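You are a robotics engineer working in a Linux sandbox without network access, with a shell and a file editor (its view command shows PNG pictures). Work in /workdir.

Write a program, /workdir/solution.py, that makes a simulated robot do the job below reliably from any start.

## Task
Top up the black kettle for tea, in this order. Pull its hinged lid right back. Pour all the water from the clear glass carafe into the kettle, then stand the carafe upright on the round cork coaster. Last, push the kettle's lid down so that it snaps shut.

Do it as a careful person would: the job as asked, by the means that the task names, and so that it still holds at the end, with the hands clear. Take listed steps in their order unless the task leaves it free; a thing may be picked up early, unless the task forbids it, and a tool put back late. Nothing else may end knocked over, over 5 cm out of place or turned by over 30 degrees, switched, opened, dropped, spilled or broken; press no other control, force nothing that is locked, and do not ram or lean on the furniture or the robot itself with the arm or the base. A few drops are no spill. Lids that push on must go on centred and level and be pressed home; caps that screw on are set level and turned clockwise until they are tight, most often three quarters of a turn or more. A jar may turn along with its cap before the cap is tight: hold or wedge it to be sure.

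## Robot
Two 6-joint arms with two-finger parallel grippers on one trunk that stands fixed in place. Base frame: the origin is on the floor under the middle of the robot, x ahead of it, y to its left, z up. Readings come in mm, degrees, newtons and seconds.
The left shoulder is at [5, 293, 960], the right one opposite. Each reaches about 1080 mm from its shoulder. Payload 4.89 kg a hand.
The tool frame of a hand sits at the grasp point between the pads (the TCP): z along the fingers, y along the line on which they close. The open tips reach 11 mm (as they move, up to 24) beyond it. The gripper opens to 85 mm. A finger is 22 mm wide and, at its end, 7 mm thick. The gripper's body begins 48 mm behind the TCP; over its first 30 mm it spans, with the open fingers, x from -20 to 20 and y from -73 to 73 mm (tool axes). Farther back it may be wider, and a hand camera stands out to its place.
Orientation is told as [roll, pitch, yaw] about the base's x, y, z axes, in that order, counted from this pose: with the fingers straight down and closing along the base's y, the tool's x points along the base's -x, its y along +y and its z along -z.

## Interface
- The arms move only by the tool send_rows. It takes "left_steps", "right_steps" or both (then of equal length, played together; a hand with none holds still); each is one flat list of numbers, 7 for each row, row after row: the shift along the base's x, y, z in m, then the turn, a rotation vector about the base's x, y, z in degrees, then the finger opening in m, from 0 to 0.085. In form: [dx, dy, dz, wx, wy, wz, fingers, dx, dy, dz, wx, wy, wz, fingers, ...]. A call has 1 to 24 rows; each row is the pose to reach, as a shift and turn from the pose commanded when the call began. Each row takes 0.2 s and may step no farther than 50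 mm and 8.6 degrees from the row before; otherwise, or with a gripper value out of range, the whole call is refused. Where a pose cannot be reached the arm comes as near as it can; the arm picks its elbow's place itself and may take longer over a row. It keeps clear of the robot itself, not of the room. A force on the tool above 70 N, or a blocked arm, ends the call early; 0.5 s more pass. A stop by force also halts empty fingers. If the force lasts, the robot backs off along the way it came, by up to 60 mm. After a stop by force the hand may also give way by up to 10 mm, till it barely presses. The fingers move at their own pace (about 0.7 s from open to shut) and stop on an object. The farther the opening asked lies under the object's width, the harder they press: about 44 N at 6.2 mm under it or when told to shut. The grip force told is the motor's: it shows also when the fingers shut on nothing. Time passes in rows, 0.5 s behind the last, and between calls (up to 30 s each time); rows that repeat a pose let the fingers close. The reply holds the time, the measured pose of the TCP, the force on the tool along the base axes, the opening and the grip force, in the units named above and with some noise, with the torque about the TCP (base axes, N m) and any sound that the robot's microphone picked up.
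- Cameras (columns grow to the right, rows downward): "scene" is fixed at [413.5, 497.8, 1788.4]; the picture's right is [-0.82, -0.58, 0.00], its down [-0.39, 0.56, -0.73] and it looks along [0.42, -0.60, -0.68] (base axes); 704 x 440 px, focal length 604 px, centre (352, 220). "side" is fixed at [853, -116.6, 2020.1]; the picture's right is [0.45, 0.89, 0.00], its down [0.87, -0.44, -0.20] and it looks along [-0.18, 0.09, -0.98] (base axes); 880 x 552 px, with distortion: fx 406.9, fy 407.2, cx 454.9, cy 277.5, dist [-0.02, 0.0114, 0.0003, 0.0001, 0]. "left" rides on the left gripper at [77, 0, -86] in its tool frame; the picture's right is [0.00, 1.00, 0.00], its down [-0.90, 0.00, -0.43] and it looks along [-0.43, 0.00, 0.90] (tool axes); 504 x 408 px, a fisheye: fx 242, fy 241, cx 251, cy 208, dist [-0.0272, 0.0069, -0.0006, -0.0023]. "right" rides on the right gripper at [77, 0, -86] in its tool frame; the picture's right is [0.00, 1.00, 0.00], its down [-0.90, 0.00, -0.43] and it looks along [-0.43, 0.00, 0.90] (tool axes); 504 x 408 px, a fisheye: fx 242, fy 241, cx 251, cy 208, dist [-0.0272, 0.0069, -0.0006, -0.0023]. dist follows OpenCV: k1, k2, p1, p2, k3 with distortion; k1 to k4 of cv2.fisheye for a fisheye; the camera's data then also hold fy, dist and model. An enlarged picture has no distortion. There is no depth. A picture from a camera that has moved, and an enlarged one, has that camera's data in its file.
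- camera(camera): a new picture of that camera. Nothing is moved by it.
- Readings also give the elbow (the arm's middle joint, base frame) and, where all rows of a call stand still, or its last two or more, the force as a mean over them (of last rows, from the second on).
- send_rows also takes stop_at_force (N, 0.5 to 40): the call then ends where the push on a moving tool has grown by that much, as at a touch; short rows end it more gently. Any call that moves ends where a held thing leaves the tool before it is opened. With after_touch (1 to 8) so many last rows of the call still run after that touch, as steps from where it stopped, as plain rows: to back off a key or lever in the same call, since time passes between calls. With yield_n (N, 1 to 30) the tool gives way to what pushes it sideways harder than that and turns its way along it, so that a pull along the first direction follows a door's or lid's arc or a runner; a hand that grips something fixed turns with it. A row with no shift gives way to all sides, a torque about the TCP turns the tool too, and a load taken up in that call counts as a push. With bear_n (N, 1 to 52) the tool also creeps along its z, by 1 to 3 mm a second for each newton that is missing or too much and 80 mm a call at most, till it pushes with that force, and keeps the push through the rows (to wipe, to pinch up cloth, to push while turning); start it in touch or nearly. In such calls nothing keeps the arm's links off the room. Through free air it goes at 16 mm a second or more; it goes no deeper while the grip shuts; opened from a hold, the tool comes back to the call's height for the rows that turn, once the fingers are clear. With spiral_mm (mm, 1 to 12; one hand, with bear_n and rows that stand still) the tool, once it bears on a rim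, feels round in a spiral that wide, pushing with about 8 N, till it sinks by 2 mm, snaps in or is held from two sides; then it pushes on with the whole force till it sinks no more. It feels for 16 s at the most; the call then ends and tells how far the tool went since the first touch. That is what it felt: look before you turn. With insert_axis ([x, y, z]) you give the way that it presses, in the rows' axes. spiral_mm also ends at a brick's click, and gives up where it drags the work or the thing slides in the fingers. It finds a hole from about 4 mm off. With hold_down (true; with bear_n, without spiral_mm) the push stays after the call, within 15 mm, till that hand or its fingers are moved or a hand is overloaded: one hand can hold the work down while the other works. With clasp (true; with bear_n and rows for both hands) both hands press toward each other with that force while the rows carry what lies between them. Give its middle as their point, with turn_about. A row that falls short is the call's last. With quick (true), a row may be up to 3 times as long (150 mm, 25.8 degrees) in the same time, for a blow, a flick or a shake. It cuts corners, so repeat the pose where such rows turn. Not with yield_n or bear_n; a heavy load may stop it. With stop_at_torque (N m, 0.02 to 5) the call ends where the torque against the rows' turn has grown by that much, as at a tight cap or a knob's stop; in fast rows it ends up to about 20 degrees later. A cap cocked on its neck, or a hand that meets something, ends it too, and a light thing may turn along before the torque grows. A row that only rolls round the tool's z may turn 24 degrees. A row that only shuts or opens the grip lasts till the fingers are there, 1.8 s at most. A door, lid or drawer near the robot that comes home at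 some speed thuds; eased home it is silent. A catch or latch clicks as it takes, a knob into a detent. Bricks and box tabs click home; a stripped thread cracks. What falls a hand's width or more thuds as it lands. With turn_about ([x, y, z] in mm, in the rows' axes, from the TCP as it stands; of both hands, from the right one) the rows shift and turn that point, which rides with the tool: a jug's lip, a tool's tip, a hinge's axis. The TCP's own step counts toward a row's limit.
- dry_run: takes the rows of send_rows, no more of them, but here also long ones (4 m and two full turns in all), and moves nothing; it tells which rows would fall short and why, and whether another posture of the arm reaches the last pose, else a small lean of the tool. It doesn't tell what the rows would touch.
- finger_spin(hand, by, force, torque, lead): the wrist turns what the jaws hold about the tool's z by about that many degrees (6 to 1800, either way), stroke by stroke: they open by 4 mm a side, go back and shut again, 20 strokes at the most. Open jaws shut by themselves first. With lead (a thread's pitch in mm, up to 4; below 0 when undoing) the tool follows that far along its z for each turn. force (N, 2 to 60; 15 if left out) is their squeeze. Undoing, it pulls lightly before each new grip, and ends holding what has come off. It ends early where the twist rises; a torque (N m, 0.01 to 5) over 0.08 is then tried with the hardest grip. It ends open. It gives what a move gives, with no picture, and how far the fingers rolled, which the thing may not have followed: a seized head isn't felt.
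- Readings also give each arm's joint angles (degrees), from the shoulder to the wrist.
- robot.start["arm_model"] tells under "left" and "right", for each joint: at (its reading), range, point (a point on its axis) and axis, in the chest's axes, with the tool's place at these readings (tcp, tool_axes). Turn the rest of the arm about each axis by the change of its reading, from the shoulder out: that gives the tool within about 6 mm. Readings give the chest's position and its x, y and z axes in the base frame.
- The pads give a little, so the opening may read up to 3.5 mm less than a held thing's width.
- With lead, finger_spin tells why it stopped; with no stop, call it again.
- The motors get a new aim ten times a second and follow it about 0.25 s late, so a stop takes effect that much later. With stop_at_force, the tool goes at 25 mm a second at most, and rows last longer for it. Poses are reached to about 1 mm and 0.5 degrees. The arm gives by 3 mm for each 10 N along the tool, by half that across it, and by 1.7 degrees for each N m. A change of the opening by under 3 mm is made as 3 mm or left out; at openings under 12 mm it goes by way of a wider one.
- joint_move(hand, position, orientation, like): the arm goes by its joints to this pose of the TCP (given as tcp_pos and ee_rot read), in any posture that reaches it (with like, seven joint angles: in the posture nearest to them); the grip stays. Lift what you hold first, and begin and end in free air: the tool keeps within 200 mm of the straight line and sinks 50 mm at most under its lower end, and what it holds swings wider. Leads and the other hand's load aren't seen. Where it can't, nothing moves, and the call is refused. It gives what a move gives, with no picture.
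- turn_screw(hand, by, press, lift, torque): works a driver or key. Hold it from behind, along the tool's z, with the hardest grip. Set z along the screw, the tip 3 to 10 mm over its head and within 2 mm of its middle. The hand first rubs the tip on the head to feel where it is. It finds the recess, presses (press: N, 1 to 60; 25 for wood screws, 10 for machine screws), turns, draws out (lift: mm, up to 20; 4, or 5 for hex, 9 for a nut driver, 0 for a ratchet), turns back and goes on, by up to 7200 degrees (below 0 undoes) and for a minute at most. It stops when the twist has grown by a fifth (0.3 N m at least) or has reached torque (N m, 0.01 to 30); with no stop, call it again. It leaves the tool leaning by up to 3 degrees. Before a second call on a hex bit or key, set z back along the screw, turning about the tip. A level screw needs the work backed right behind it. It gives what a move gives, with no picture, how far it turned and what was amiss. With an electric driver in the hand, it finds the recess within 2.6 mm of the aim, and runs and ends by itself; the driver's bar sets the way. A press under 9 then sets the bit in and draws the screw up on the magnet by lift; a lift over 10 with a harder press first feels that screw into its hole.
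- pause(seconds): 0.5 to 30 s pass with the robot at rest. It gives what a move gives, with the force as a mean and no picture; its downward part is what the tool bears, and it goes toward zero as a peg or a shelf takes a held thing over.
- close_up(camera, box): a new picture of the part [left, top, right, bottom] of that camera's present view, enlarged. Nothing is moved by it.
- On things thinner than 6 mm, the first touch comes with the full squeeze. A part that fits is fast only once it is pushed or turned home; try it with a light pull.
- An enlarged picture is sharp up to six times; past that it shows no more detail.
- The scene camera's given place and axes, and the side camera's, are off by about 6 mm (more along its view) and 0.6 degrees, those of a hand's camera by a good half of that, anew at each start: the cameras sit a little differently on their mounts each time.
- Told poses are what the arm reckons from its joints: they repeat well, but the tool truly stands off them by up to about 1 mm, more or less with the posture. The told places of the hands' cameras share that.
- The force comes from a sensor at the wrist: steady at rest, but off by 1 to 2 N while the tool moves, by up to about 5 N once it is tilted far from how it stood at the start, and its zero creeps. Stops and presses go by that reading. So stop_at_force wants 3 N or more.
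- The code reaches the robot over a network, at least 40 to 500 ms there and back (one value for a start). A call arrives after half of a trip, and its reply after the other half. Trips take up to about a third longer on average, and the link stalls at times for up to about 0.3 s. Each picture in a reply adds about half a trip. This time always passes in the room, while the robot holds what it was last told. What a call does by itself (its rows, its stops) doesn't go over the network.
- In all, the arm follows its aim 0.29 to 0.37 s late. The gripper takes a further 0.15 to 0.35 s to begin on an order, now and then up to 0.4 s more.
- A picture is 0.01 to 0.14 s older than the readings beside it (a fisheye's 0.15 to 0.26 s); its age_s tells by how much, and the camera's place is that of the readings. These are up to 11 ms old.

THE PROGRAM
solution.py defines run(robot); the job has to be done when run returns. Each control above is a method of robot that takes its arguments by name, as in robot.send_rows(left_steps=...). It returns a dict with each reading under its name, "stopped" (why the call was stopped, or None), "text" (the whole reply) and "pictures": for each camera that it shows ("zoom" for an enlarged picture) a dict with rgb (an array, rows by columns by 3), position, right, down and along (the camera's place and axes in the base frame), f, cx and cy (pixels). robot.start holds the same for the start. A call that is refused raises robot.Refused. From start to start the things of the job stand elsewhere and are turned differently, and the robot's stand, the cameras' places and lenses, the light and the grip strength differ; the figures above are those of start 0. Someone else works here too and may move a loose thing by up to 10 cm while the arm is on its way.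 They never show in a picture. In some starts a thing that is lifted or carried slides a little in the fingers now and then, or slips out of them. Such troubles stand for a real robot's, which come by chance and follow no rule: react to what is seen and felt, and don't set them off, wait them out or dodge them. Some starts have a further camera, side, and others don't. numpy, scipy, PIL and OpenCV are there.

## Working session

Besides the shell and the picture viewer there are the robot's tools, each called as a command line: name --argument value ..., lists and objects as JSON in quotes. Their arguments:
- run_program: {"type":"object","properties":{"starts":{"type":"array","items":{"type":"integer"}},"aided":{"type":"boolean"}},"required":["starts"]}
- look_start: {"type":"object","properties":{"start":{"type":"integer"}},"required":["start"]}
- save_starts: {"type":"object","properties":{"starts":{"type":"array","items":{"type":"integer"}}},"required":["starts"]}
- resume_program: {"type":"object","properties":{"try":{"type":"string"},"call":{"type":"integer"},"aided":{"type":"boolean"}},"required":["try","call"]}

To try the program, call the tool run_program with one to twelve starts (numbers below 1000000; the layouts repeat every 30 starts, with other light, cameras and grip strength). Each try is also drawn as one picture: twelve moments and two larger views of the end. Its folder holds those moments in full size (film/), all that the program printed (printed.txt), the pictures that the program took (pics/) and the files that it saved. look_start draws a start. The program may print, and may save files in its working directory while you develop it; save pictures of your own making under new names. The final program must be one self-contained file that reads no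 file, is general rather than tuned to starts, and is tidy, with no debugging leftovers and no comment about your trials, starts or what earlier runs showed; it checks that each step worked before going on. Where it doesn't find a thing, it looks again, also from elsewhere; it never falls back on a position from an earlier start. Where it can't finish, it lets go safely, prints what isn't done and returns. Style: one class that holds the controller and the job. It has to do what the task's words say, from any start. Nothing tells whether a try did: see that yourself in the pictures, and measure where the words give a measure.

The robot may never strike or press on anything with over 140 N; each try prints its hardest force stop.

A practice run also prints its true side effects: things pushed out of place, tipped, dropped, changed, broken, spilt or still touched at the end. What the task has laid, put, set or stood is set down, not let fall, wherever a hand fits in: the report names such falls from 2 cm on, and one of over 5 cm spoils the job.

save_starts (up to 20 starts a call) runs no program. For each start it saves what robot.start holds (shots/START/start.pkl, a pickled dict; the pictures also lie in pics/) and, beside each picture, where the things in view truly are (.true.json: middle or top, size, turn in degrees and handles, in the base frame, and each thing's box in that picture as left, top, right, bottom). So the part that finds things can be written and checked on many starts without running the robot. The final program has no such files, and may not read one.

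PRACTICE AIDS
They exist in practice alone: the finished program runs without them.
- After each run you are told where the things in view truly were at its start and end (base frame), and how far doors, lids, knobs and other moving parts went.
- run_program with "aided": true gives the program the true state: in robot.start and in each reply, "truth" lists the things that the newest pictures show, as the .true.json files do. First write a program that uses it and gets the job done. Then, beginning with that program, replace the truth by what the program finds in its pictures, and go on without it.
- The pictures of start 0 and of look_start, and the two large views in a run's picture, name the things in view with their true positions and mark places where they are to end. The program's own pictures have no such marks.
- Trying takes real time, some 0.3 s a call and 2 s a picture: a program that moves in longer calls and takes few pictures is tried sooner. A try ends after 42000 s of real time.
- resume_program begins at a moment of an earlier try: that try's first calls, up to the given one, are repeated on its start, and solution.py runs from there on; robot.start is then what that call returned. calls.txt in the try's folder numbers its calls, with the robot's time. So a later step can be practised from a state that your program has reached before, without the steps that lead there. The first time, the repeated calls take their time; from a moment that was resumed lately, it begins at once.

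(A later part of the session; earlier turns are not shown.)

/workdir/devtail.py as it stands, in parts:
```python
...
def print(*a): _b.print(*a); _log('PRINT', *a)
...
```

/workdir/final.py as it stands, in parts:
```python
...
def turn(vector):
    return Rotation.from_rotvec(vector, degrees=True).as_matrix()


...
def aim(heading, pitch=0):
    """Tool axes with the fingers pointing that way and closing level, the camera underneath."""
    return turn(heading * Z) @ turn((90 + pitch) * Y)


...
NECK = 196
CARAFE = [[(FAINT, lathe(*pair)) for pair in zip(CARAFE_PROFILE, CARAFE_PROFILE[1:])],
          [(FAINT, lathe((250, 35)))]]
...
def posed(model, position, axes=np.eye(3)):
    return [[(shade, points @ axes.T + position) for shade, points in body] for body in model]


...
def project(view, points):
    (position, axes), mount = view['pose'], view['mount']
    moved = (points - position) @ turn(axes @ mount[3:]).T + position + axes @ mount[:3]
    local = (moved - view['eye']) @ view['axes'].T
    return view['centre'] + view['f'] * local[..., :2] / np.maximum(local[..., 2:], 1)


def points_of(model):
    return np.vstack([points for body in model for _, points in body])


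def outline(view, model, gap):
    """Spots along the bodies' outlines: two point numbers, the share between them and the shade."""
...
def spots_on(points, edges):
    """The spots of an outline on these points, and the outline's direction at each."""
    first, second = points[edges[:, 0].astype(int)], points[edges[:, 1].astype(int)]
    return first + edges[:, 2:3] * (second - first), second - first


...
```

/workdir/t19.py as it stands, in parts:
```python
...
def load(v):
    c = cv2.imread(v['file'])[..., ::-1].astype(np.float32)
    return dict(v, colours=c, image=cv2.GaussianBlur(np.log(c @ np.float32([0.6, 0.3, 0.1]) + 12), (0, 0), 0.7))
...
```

run_program --starts '[603805,724589,20697,727228,422108,463934,567319,257439,881550,48832,250341,345236]' --aided false

```text
start 603805: the program ran to its end; ended at 287 s after 142 calls; force stops 0; side effects: none; picture: runs/019_start603805/film.png
truly, at the start (base frame, mm): kettle lid middle [901.0, 135.0, 1060.0], turned to -0.0 degrees (shut 0.0, open 82.0); carafe middle [1020.0, -147.0, 970.0], turned -48.0 degrees; kettle middle [900.0, 107.0, 959.0], turned -90.0 degrees; coaster middle [621.0, -123.0, 848.0], turned 68.0 degrees
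truly, at the end (base frame, mm): kettle lid middle [904.0, 134.0, 1060.0], turned to -0.0 degrees (shut 0.0, open 82.0); carafe middle [621.0, -121.0, 976.0], turned -21.0 degrees; kettle middle [903.0, 106.0, 959.0], turned -92.0 degrees; coaster middle [621.0, -123.0, 848.0], turned 68.0 degrees
truly, parts that move: kettle lid turns from 0 (shut) to 82 (open) degrees: -0 at the start, -0 to 82 on the way, -0 at the end; kettle switch turns from 0 (shut) to 14 (open) degrees: 0 at the start, 0 to 0 on the way, 0 at the end; kitchen scale tare button slides from 0 (shut) to 2 (open) mm: -0 at the start, -0 to -0 on the way, -0 at the end; top sink counter drawer slides from 0 (shut) to 485 (open) mm: 0 at the start, 0 to 0 on the way, 0 at the end; tap spout turns from 0 (shut) to 60 (open) degrees: 0 at the start, 0 to 0 on the way, 0 at the end
Done: the water is in the kettle, the carafe is on the coaster and the lid is shut.

start 724589: the program ran to its end; ended at 240 s after 142 calls; force stops 0; side effects: none; picture: runs/019_start724589/film.png
truly, at the start (base frame, mm): kettle lid middle [901.0, 135.0, 1060.0], turned to -0.0 degrees (shut 0.0, open 82.0); carafe middle [1044.0, -118.0, 970.0], turned -176.0 degrees; kettle middle [900.0, 107.0, 959.0], turned -90.0 degrees; coaster middle [664.0, -229.0, 848.0], turned -29.0 degrees
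truly, at the end (base frame, mm): kettle lid middle [902.0, 133.0, 1060.0], turned to -0.0 degrees (shut 0.0, open 82.0); carafe middle [664.0, -229.0, 976.0], turned -160.0 degrees; kettle middle [901.0, 105.0, 959.0], turned -92.0 degrees; coaster middle [664.0, -229.0, 848.0], turned -29.0 degrees
truly, parts that move: kettle lid turns from 0 (shut) to 82 (open) degrees: -0 at the start, -0 to 82 on the way, -0 at the end; kettle switch turns from 0 (shut) to 14 (open) degrees: 0 at the start, 0 to 0 on the way, 0 at the end; kitchen scale tare button slides from 0 (shut) to 2 (open) mm: -0 at the start, -0 to -0 on the way, -0 at the end; top sink counter drawer slides from 0 (shut) to 485 (open) mm: 0 at the start, 0 to 0 on the way, 0 at the end; tap spout turns from 0 (shut) to 60 (open) degrees: 0 at the start, 0 to 0 on the way, 0 at the end
Done: the water is in the kettle, the carafe is on the coaster and the lid is shut.

start 20697: the program ran to its end; ended at 257 s after 142 calls; force stops 0; side effects: none; picture: runs/019_start20697/film.png
truly, at the start (base frame, mm): kettle lid middle [901.0, 85.0, 1060.0], turned to -0.0 degrees (shut 0.0, open 82.0); carafe middle [986.0, -244.0, 970.0], turned -57.0 degrees; kettle middle [900.0, 57.0, 959.0], turned -90.0 degrees; coaster middle [771.0, -227.0, 848.0], turned 35.0 degrees
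truly, at the end (base frame, mm): kettle lid middle [903.0, 84.0, 1060.0], turned to -0.0 degrees (shut 0.0, open 82.0); carafe middle [772.0, -227.0, 976.0], turned -48.0 degrees; kettle middle [902.0, 56.0, 959.0], turned -92.0 degrees; coaster middle [771.0, -227.0, 848.0], turned 35.0 degrees
truly, parts that move: kettle lid turns from 0 (shut) to 82 (open) degrees: -0 at the start, -0 to 82 on the way, -0 at the end; kettle switch turns from 0 (shut) to 14 (open) degrees: 0 at the start, 0 to 0 on the way, 0 at the end; top sink counter drawer slides from 0 (shut) to 485 (open) mm: 0 at the start, 0 to 0 on the way, 0 at the end; tap spout turns from 0 (shut) to 60 (open) degrees: 0 at the start, 0 to 0 on the way, 0 at the end
Done: the water is in the kettle, the carafe is on the coaster and the lid is shut.

start 727228: the program ran to its end; ended at 243 s after 142 calls; force stops 0; side effects: none; picture: runs/019_start727228/film.png
truly, at the start (base frame, mm): kettle lid middle [951.0, 185.0, 1060.0], turned to -0.0 degrees (shut 0.0, open 82.0); carafe middle [989.0, -182.0, 970.0], turned -81.0 degrees; kettle middle [950.0, 157.0, 959.0], turned -90.0 degrees; coaster middle [721.0, -79.0, 848.0], turned -108.0 degrees
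truly, at the end (base frame, mm): kettle lid middle [951.0, 181.0, 1060.0], turned to -0.0 degrees (shut 0.0, open 82.0); carafe middle [725.0, -81.0, 976.0], turned -58.0 degrees; kettle middle [951.0, 153.0, 959.0], turned -89.0 degrees; coaster middle [721.0, -79.0, 848.0], turned -108.0 degrees
truly, parts that move: kettle lid turns from 0 (shut) to 82 (open) degrees: -0 at the start, -0 to 81.7 on the way, -0 at the end; kettle switch turns from 0 (shut) to 14 (open) degrees: 0 at the start, 0 to 0 on the way, 0 at the end; kitchen scale tare button slides from 0 (shut) to 2 (open) mm: -0 at the start, -0 to -0 on the way, -0 at the end; top sink counter drawer slides from 0 (shut) to 485 (open) mm: 0 at the start, 0 to 0 on the way, 0 at the end; tap spout turns from 0 (shut) to 60 (open) degrees: 0 at the start, 0 to 0 on the way, 0 at the end; tap lever turns from 0 (shut) to 40 (open) degrees: 0 at the start, 0 to 0 on the way, 0 at the end
Done: the water is in the kettle, the carafe is on the coaster and the lid is shut.

start 422108: the program ran to its end; ended at 275 s after 142 calls; force stops 0; side effects: none; picture: runs/019_start422108/film.png
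truly, at the start (base frame, mm): kettle lid middle [901.0, 135.0, 1060.0], turned to -0.0 degrees (shut 0.0, open 82.0); carafe middle [785.0, -73.0, 970.0], turned -172.0 degrees; kettle middle [900.0, 107.0, 959.0], turned -90.0 degrees; coaster middle [642.0, -160.0, 848.0], turned -100.0 degrees
truly, at the end (base frame, mm): kettle lid middle [900.0, 135.0, 1060.0], turned to -0.0 degrees (shut 0.0, open 82.0); carafe middle [641.0, -158.0, 976.0], turned -152.0 degrees; kettle middle [899.0, 107.0, 959.0], turned -91.0 degrees; coaster middle [642.0, -160.0, 848.0], turned -100.0 degrees
truly, parts that move: kettle lid turns from 0 (shut) to 82 (open) degrees: -0 at the start, -0 to 82 on the way, -0 at the end; kettle switch turns from 0 (shut) to 14 (open) degrees: 0 at the start, 0 to 0 on the way, 0 at the end; kitchen scale tare button slides from 0 (shut) to 2 (open) mm: -0 at the start, -0 to -0 on the way, -0 at the end; top sink counter drawer slides from 0 (shut) to 485 (open) mm: 0 at the start, 0 to 0 on the way, 0 at the end
Done: the water is in the kettle, the carafe is on the coaster and the lid is shut.

start 463934: the program ran to its end; ended at 240 s after 142 calls; force stops 0; side effects: none; picture: runs/019_start463934/film.png
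truly, at the start (base frame, mm): kettle lid middle [951.0, 135.0, 1060.0], turned to -0.0 degrees (shut 0.0, open 82.0); carafe middle [723.0, -172.0, 970.0], turned 164.0 degrees; kettle middle [950.0, 107.0, 959.0], turned -90.0 degrees; coaster middle [955.0, -234.0, 848.0], turned -167.0 degrees
truly, at the end (base frame, mm): kettle lid middle [953.0, 133.0, 1060.0], turned to -0.0 degrees (shut 0.0, open 82.0); carafe middle [953.0, -233.0, 976.0], turned 169.0 degrees; kettle middle [952.0, 105.0, 959.0], turned -92.0 degrees; coaster middle [955.0, -234.0, 848.0], turned -167.0 degrees
truly, parts that move: kettle lid turns from 0 (shut) to 82 (open) degrees: -0 at the start, -0 to 82 on the way, -0 at the end; kettle switch turns from 0 (shut) to 14 (open) degrees: 0 at the start, 0 to 0 on the way, 0 at the end; kitchen scale tare button slides from 0 (shut) to 2 (open) mm: -0 at the start, -0 to -0 on the way, -0 at the end; top sink counter drawer slides from 0 (shut) to 485 (open) mm: 0 at the start, 0 to 0 on the way, 0 at the end; tap spout turns from 0 (shut) to 60 (open) degrees: 0 at the start, 0 to 0 on the way, 0 at the end
Done: the water is in the kettle, the carafe is on the coaster and the lid is shut.

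start 567319: the program ran to its end; ended at 265 s after 142 calls; force stops 0; side effects: none; picture: runs/019_start567319/film.png
truly, at the start (base frame, mm): kettle lid middle [951.0, 135.0, 1060.0], turned to -0.0 degrees (shut 0.0, open 82.0); carafe middle [1016.0, -128.0, 970.0], turned 105.0 degrees; kettle middle [950.0, 107.0, 959.0], turned -90.0 degrees; coaster middle [706.0, -238.0, 848.0], turned -167.0 degrees
truly, at the end (base frame, mm): kettle lid middle [954.0, 134.0, 1060.0], turned to -0.0 degrees (shut 0.0, open 82.0); carafe middle [707.0, -240.0, 976.0], turned 112.0 degrees; kettle middle [952.0, 106.0, 959.0], turned -92.0 degrees; coaster middle [706.0, -238.0, 848.0], turned -167.0 degrees
truly, parts that move: kettle lid turns from 0 (shut) to 82 (open) degrees: -0 at the start, -0 to 82 on the way, -0 at the end; kettle switch turns from 0 (shut) to 14 (open) degrees: 0 at the start, 0 to 0 on the way, 0 at the end; kitchen scale tare button slides from 0 (shut) to 2 (open) mm: -0 at the start, -0 to -0 on the way, -0 at the end; top sink counter drawer slides from 0 (shut) to 485 (open) mm: 0 at the start, 0 to 0 on the way, 0 at the end; tap spout turns from 0 (shut) to 60 (open) degrees: 0 at the start, 0 to 0 on the way, 0 at the end
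Done: the water is in the kettle, the carafe is on the coaster and the lid is shut.

start 257439: the program ran to its end; ended at 286 s after 142 calls; force stops 0; side effects: none; picture: runs/019_start257439/film.png
truly, at the start (base frame, mm): kettle lid middle [901.0, 85.0, 1060.0], turned to -0.0 degrees (shut 0.0, open 82.0); carafe middle [1000.0, -159.0, 970.0], turned 18.0 degrees; kettle middle [900.0, 57.0, 959.0], turned -90.0 degrees; coaster middle [700.0, -268.0, 848.0], turned 24.0 degrees
truly, at the end (base frame, mm): kettle lid middle [903.0, 84.0, 1060.0], turned to -0.0 degrees (shut 0.0, open 82.0); carafe middle [699.0, -267.0, 976.0], turned 28.0 degrees; kettle middle [901.0, 56.0, 959.0], turned -92.0 degrees; coaster middle [700.0, -268.0, 848.0], turned 24.0 degrees
truly, parts that move: kettle lid turns from 0 (shut) to 82 (open) degrees: -0 at the start, -0 to 81.8 on the way, -0 at the end; kettle switch turns from 0 (shut) to 14 (open) degrees: 0 at the start, 0 to 0 on the way, 0 at the end; kitchen scale tare button slides from 0 (shut) to 2 (open) mm: -0 at the start, -0 to -0 on the way, -0 at the end; top sink counter drawer slides from 0 (shut) to 485 (open) mm: 0 at the start, 0 to 0 on the way, 0 at the end; tap spout turns from 0 (shut) to 60 (open) degrees: 0 at the start, 0 to 0 on the way, 0 at the end
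Done: the water is in the kettle, the carafe is on the coaster and the lid is shut.

start 881550: the program ran to its end; ended at 255 s after 142 calls; force stops 0; side effects: none; picture: runs/019_start881550/film.png
truly, at the start (base frame, mm): kettle lid middle [951.0, 135.0, 1060.0], turned to -0.0 degrees (shut 0.0, open 82.0); carafe middle [1060.0, -228.0, 970.0], turned 68.0 degrees; kettle middle [950.0, 107.0, 959.0], turned -90.0 degrees; coaster middle [760.0, -207.0, 848.0], turned 62.0 degrees
truly, at the end (base frame, mm): kettle lid middle [950.0, 134.0, 1060.0], turned to -0.0 degrees (shut 0.0, open 82.0); carafe middle [764.0, -212.0, 976.0], turned 88.0 degrees; kettle middle [949.0, 106.0, 959.0], turned -91.0 degrees; coaster middle [760.0, -207.0, 848.0], turned 62.0 degrees
truly, parts that move: kettle lid turns from 0 (shut) to 82 (open) degrees: -0 at the start, -0 to 82 on the way, -0 at the end; kettle switch turns from 0 (shut) to 14 (open) degrees: 0 at the start, 0 to 0 on the way, 0 at the end; kitchen scale tare button slides from 0 (shut) to 2 (open) mm: -0 at the start, -0 to -0 on the way, -0 at the end; top sink counter drawer slides from 0 (shut) to 485 (open) mm: 0 at the start, 0 to 0 on the way, 0 at the end; tap spout turns from 0 (shut) to 60 (open) degrees: 0 at the start, 0 to 0 on the way, 0 at the end; tap lever turns from 0 (shut) to 40 (open) degrees: 0 at the start, 0 to 0 on the way, 0 at the end
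Done: the water is in the kettle, the carafe is on the coaster and the lid is shut.

start 48832: the program ran to its end; ended at 274 s after 148 calls; force stops 0; side effects: none; picture: runs/019_start48832/film.png
truly, at the start (base frame, mm): kettle lid middle [901.0, 85.0, 1060.0], turned to -0.0 degrees (shut 0.0, open 82.0); carafe middle [884.0, -137.0, 970.0], turned -112.0 degrees; kettle middle [900.0, 57.0, 959.0], turned -90.0 degrees; coaster middle [659.0, -280.0, 848.0], turned 58.0 degrees
truly, at the end (base frame, mm): kettle lid middle [904.0, 82.0, 1060.0], turned to -0.0 degrees (shut 0.0, open 82.0); carafe middle [665.0, -291.0, 976.0], turned -106.0 degrees; kettle middle [903.0, 54.0, 959.0], turned -90.0 degrees; coaster middle [659.0, -280.0, 848.0], turned 58.0 degrees
truly, parts that move: kettle lid turns from 0 (shut) to 82 (open) degrees: -0 at the start, -0 to 82 on the way, -0 at the end; kettle switch turns from 0 (shut) to 14 (open) degrees: 0 at the start, 0 to 0 on the way, 0 at the end; kitchen scale tare button slides from 0 (shut) to 2 (open) mm: -0 at the start, -0 to -0 on the way, -0 at the end; top sink counter drawer slides from 0 (shut) to 485 (open) mm: 0 at the start, 0 to 0 on the way, 0 at the end
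Done: the water is in the kettle, the carafe is on the coaster and the lid is shut.

start 250341: the program ran to its end; ended at 254 s after 142 calls; force stops 0; side effects: none; picture: runs/019_start250341/film.png
truly, at the start (base frame, mm): kettle lid middle [901.0, 185.0, 1060.0], turned to -0.0 degrees (shut 0.0, open 82.0); carafe middle [897.0, -188.0, 970.0], turned 133.0 degrees; kettle middle [900.0, 157.0, 959.0], turned -90.0 degrees; coaster middle [818.0, -32.0, 848.0], turned 171.0 degrees
truly, at the end (base frame, mm): kettle lid middle [902.0, 182.0, 1060.0], turned to -0.0 degrees (shut 0.0, open 82.0); carafe middle [820.0, -31.0, 976.0], turned 157.0 degrees; kettle middle [901.0, 154.0, 959.0], turned -91.0 degrees; coaster middle [818.0, -32.0, 848.0], turned 171.0 degrees
truly, parts that move: kettle lid turns from 0 (shut) to 82 (open) degrees: -0 at the start, -0 to 82 on the way, -0 at the end; kettle switch turns from 0 (shut) to 14 (open) degrees: 0 at the start, 0 to 0 on the way, 0 at the end; kitchen scale tare button slides from 0 (shut) to 2 (open) mm: -0 at the start, -0 to -0 on the way, -0 at the end; top sink counter drawer slides from 0 (shut) to 485 (open) mm: 0 at the start, 0 to 0 on the way, 0 at the end; tap spout turns from 0 (shut) to 60 (open) degrees: 0 at the start, 0 to 0 on the way, 0 at the end
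Done: the water is in the kettle, the carafe is on the coaster and the lid is shut.

start 345236: the program ran to its end; ended at 251 s after 142 calls; force stops 0; side effects: none; picture: runs/019_start345236/film.png
truly, at the start (base frame, mm): kettle lid middle [951.0, 185.0, 1060.0], turned to -0.0 degrees (shut 0.0, open 82.0); carafe middle [1048.0, -180.0, 970.0], turned 160.0 degrees; kettle middle [950.0, 157.0, 959.0], turned -90.0 degrees; coaster middle [749.0, -154.0, 848.0], turned -110.0 degrees
truly, at the end (base frame, mm): kettle lid middle [952.0, 182.0, 1060.0], turned to -0.0 degrees (shut 0.0, open 82.0); carafe middle [753.0, -154.0, 976.0], turned -178.0 degrees; kettle middle [951.0, 154.0, 959.0], turned -91.0 degrees; coaster middle [749.0, -154.0, 848.0], turned -110.0 degrees
truly, parts that move: kettle lid turns from 0 (shut) to 82 (open) degrees: -0 at the start, -0 to 82 on the way, -0 at the end; kettle switch turns from 0 (shut) to 14 (open) degrees: 0 at the start, 0 to 0 on the way, 0 at the end; kitchen scale tare button slides from 0 (shut) to 2 (open) mm: -0 at the start, -0 to -0 on the way, -0 at the end; top sink counter drawer slides from 0 (shut) to 485 (open) mm: 0 at the start, 0 to 0 on the way, 0 at the end; tap spout turns from 0 (shut) to 60 (open) degrees: 0 at the start, 0 to 0 on the way, 0 at the end; tap lever turns from 0 (shut) to 40 (open) degrees: 0 at the start, 0 to 0 on the way, 0 at the end
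Done: the water is in the kettle, the carafe is on the coaster and the lid is shut.
```

```bash
cd /workdir && for r in runs/019_*; do echo -n "${r: -8}: "; awk '{printf "%s", ($4=="send_rows"?"m":($4=="close_up"?"Z":($4=="pause"?"p":"?")))}' $r/calls.txt; echo; done
export OMP_NUM_THREADS=1 OPENBLAS_NUM_THREADS=1; python3 rep3.py rec3.pkl 'runs/019_*' 2>&1 | grep -v '^Done' | cut -c1-200
python3 - <<'E'
import pickle, numpy as np, cv2
from t19 import load
from final import *
np.set_printoptions(precision=1,suppress=True)
R=pickle.load(open('rec3.pkl','rb'))
for r in ('runs/019_start48832','runs/019_start881550'):
    tiles=[]
    for e in R[r]:
        if e['kind']!='held': continue
        v=load(e['views'][0]); print(r,e['by'],round(e['score'],2),e['ok'],e['in_hand'])
        im=cv2.resize(cv2.imread(v['file']),None,fx=1,fy=1); p,a=e['pose']; h=e['in_hand']
        up=a@turn(h[3]*Y)@aim(0).T; m=posed(CARAFE,p+a@h[:3]-NECK*up[:,2],up)
        for x in spots_on(project(v,points_of(m)),outline(v,m,8))[0]: cv2.circle(im,tuple(np.rint(x).astype(int)),1,(0,255,0) if e['ok'] else (0,0,255),-1)
        tiles.append(im)
    while len(tiles)%4: tiles.append(0*tiles[0])
    cv2.imwrite('/tmp/h_%s.png'%r[14:],np.vstack([np.hstack(tiles[i:i+4]) for i in range(0,len(tiles),4)]))
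E
```

```text
art20697: mmZZmmZZZZmZmZmZmmZZZZmmZZZZmZmZmZmZmmZmmpmpmZmmpmpmmmmmmmmmmZmZmZmmZZmZmZmpmmpmmpmZmmmZmmmmppmpmmZmmZmpmmpmmmZZZZmmmmZmZmZmZmmmmmmmZmmmmmZmmm
rt250341: mmZZmmZZZZmZmZmZmmZZZZmmZZZZmZmZmZmZmmZmmpmpmZmmpmpmmmmmmmmmmZmZmZmmZZmZmZmpmmpmmpmZmmmZmmmmppmpmmZmmZmpmmpmmmZZZZmmmmZmZmZmZmmmmmmmZmmmmmZmmm
rt257439: mmZZmmZZZZmZmZmZmmZZZZmmZZZZmZmZmZmZmmZmmpmpmZmmpmpmmmmmmmmmmZmZmZmmZZmZmZmpmmpmmpmZmmmZmmmmppmpmmZmmZmpmmpmmmZZZZmmmmZmZmZmZmmmmmmmZmmmmmZmmm
rt345236: mmZZmmZZZZmZmZmZmmZZZZmmZZZZmZmZmZmZmmZmmpmpmZmmpmpmmmmmmmmmmZmZmZmmZZmZmZmpmmpmmpmZmmmZmmmmppmpmmZmmZmpmmpmmmZZZZmmmmZmZmZmZmmmmmmmZmmmmmZmmm
rt422108: mmZZmmZZZZmZmZmZmmZZZZmmZZZZmZmZmZmZmmZmmpmpmZmmpmpmmmmmmmmmmZmZmZmmZZmZmZmpmmpmmpmZmmmZmmmmppmpmmZmmZmpmmpmmmZZZZmmmmZmZmZmZmmmmmmmZmmmmmZmmm
rt463934: mmZZmmZZZZmZmZmZmmZZZZmmZZZZmZmZmZmZmmZmmpmpmZmmpmpmmmmmmmmmmZmZmZmmZZmZmZmpmmpmmpmZmmmZmmmmppmpmmZmmZmpmmpmmmZZZZmmmmZmZmZmZmmmmmmmZmmmmmZmmm
art48832: mmZZmmZZZZmZmZmZmmZZZZmmZZZZmZmZmZmZmmZmmpmpmZmmpmpmmmmmmmmmmZmZmZmmZZmZmZmpmmpmmpmZmmmZmmmmppmpmmZmZmZmmZmZmpmmpmmmZZZZmmmmZmZmZmZmmmmmmmZmmmmmZmmm
rt567319: mmZZmmZZZZmZmZmZmmZZZZmmZZZZmZmZmZmZmmZmmpmpmZmmpmpmmmmmmmmmmZmZmZmmZZmZmZmpmmpmmpmZmmmZmmmmppmpmmZmmZmpmmpmmmZZZZmmmmZmZmZmZmmmmmmmZmmmmmZmmm
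rt603805: mmZZmmZZZZmZmZmZmmZZZZmmZZZZmZmZmZmZmmZmmpmpmZmmpmpmmmmmmmmmmZmZmZmmZZmZmZmpmmpmmpmZmmmZmmmmppmpmmZmmZmpmmpmmmZZZZmmmmZmZmZmZmmmmmmmZmmmmmZmmm
rt724589: mmZZmmZZZZmZmZmZmmZZZZmmZZZZmZmZmZmZmmZmmpmpmZmmpmpmmmmmmmmmmZmZmZmmZZmZmZmpmmpmmpmZmmmZmmmmppmpmmZmmZmpmmpmmmZZZZmmmmZmZmZmZmmmmmmmZmmmmmZmmm
rt727228: mmZZmmZZZZmZmZmZmmZZZZmmZZZZmZmZmZmZmmZmmpmpmZmmpmpmmmmmmmmmmZmZmZmmZZmZmZmpmmpmmpmZmmmZmmmmppmpmmZmmZmpmmpmmmZZZZmmmmZmZmZmZmmmmmmmZmmmmmZmmm
rt881550: mmZZmmZZZZmZmZmZmmZZZZmmZZZZmZmZmZmZmmZmmpmpmZmmpmpmmmmmmmmmmZmZmZmmZZmZmZmpmmpmmpmZmmmZmmmmppmpmmZmmZmpmmpmmmZZZZmmmmZmZmZmZmmmmmmmZmmmmmZmmm
start250341 0 o0.22 n0.23 n0.25 n0.24 n0.21 n0.21 h0.25 h0.22 h0.20 h0.16 n0.22
_start20697 0 o0.33 n0.34 n0.36 n0.30 n0.32 n0.30 h0.22 h0.26 h0.17 h0.17 n0.23
start345236 0 o0.29 n0.31 n0.30 n0.23 n0.27 n0.25 h0.24 h0.23 h0.22 h0.17 n0.22
start257439 0 o0.23 n0.30 n0.32 n0.30 n0.31 n0.28 h0.24 h0.23 h0.23 h0.18 n0.21
start422108 0 o0.23 n0.25 n0.26 n0.29 n0.30 n0.28 h0.26 h0.27 h0.23 h0.21 n0.27
start463934 0 o0.29 n0.31 n0.33 n0.24 n0.26 n0.27 h0.29 h0.26 h0.16 h0.17 n0.25
start567319 0 o0.30 n0.30 n0.31 n0.26 n0.29 n0.28 h0.23 h0.21 h0.18 h0.17 n0.23
_start48832 0 o0.25 n0.26 n0.26 n0.27 n0.26 n0.24 h0.31 h0.20 h0.14 h0.14 h0.14 h0.13 h0.16 n0.21
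start603805 0 o0.20 n0.27 n0.28 n0.28 n0.28 n0.27 h0.27 h0.20 h0.20 h0.23 n0.24
start724589 0 o0.25 n0.30 n0.34 n0.32 n0.31 n0.30 h0.29 h0.27 h0.22 h0.21 n0.23
start727228 0 o0.23 n0.26 n0.27 n0.26 n0.28 n0.25 h0.28 h0.22 h0.20 h0.23 n0.26
start881550 0 o0.22 n0.30 n0.31 n0.26 n0.28 n0.28 h0.19 h0.20 h0.18 h0.17 n0.24
runs/019_start48832 pour 0.31 True [11.3 -0.   3.3 -1.5]
runs/019_start48832 pour 0.2 True [ 6.2 -0.3  3.8 -1.7]
runs/019_start48832 watch_coaster 0.14 False [ 6.2 -0.3  3.8 -1.7]
runs/019_start48832 watch_coaster 0.14 False [ 6.2 -0.3  3.8 -1.7]
runs/019_start48832 watch_coaster 0.14 False [ 6.2 -0.3  3.8 -1.7]
runs/019_start48832 watch_coaster 0.13 False [ 6.2 -0.3  3.8 -1.7]
runs/019_start48832 watch_coaster 0.16 True [ 9.8 -0.1 -0.6 -1.5]
runs/019_start881550 pour 0.19 True [13.4 -0.1  0.2 -3.2]
runs/019_start881550 pour 0.2 True [12.  -0.1  2.3 -2.1]
runs/019_start881550 watch_coaster 0.18 True [ 6.2 -0.   1.3 -1.9]
runs/019_start881550 watch_coaster 0.17 True [ 6.1 -0.1  1.7 -1.5]
```

View /tmp/h_48832.png

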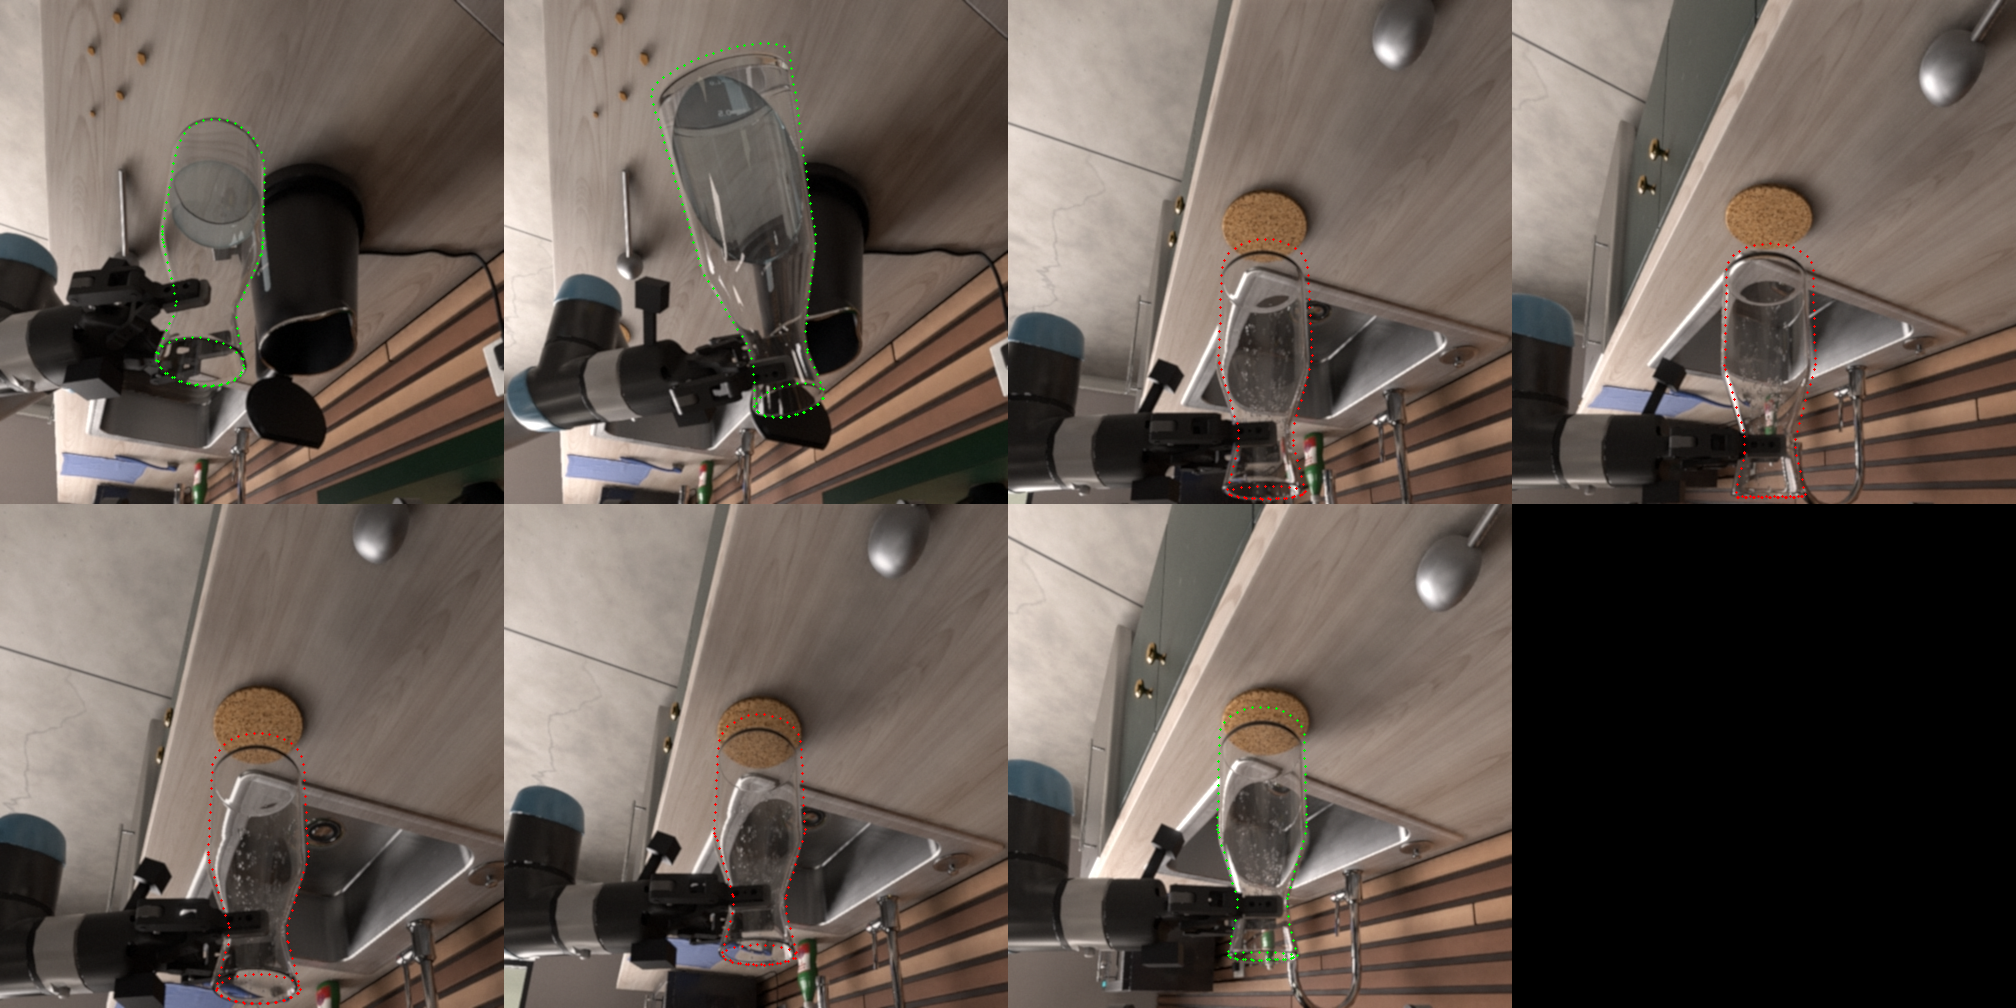

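```bash
cd /workdir && ls runs/019_start48832/pics/*_zoom.png | tail -12; python3 - <<'E'
from PIL import Image
import glob
W=Image.new('RGB',(504*4,504*2))
for k,r in enumerate(['48832','881550']):
    fs=sorted(glob.glob(f'runs/019_start{r}/pics/*_zoom.png'))[-10:-6]
    for i,f in enumerate(fs): W.paste(Image.open(f).convert('RGB'),(504*i,504*k))
W.save('/tmp/e.png')
E
```

```text
runs/019_start48832/pics/131_zoom.png
runs/019_start48832/pics/133_zoom.png
runs/019_start48832/pics/143_zoom.png
runs/019_start48832/pics/144_zoom.png
runs/019_start48832/pics/145_zoom.png
runs/019_start48832/pics/146_zoom.png
runs/019_start48832/pics/152_zoom.png
runs/019_start48832/pics/154_zoom.png
runs/019_start48832/pics/156_zoom.png
runs/019_start48832/pics/159_zoom.png
runs/019_start48832/pics/168_zoom.png
runs/019_start48832/pics/174_zoom.png
```

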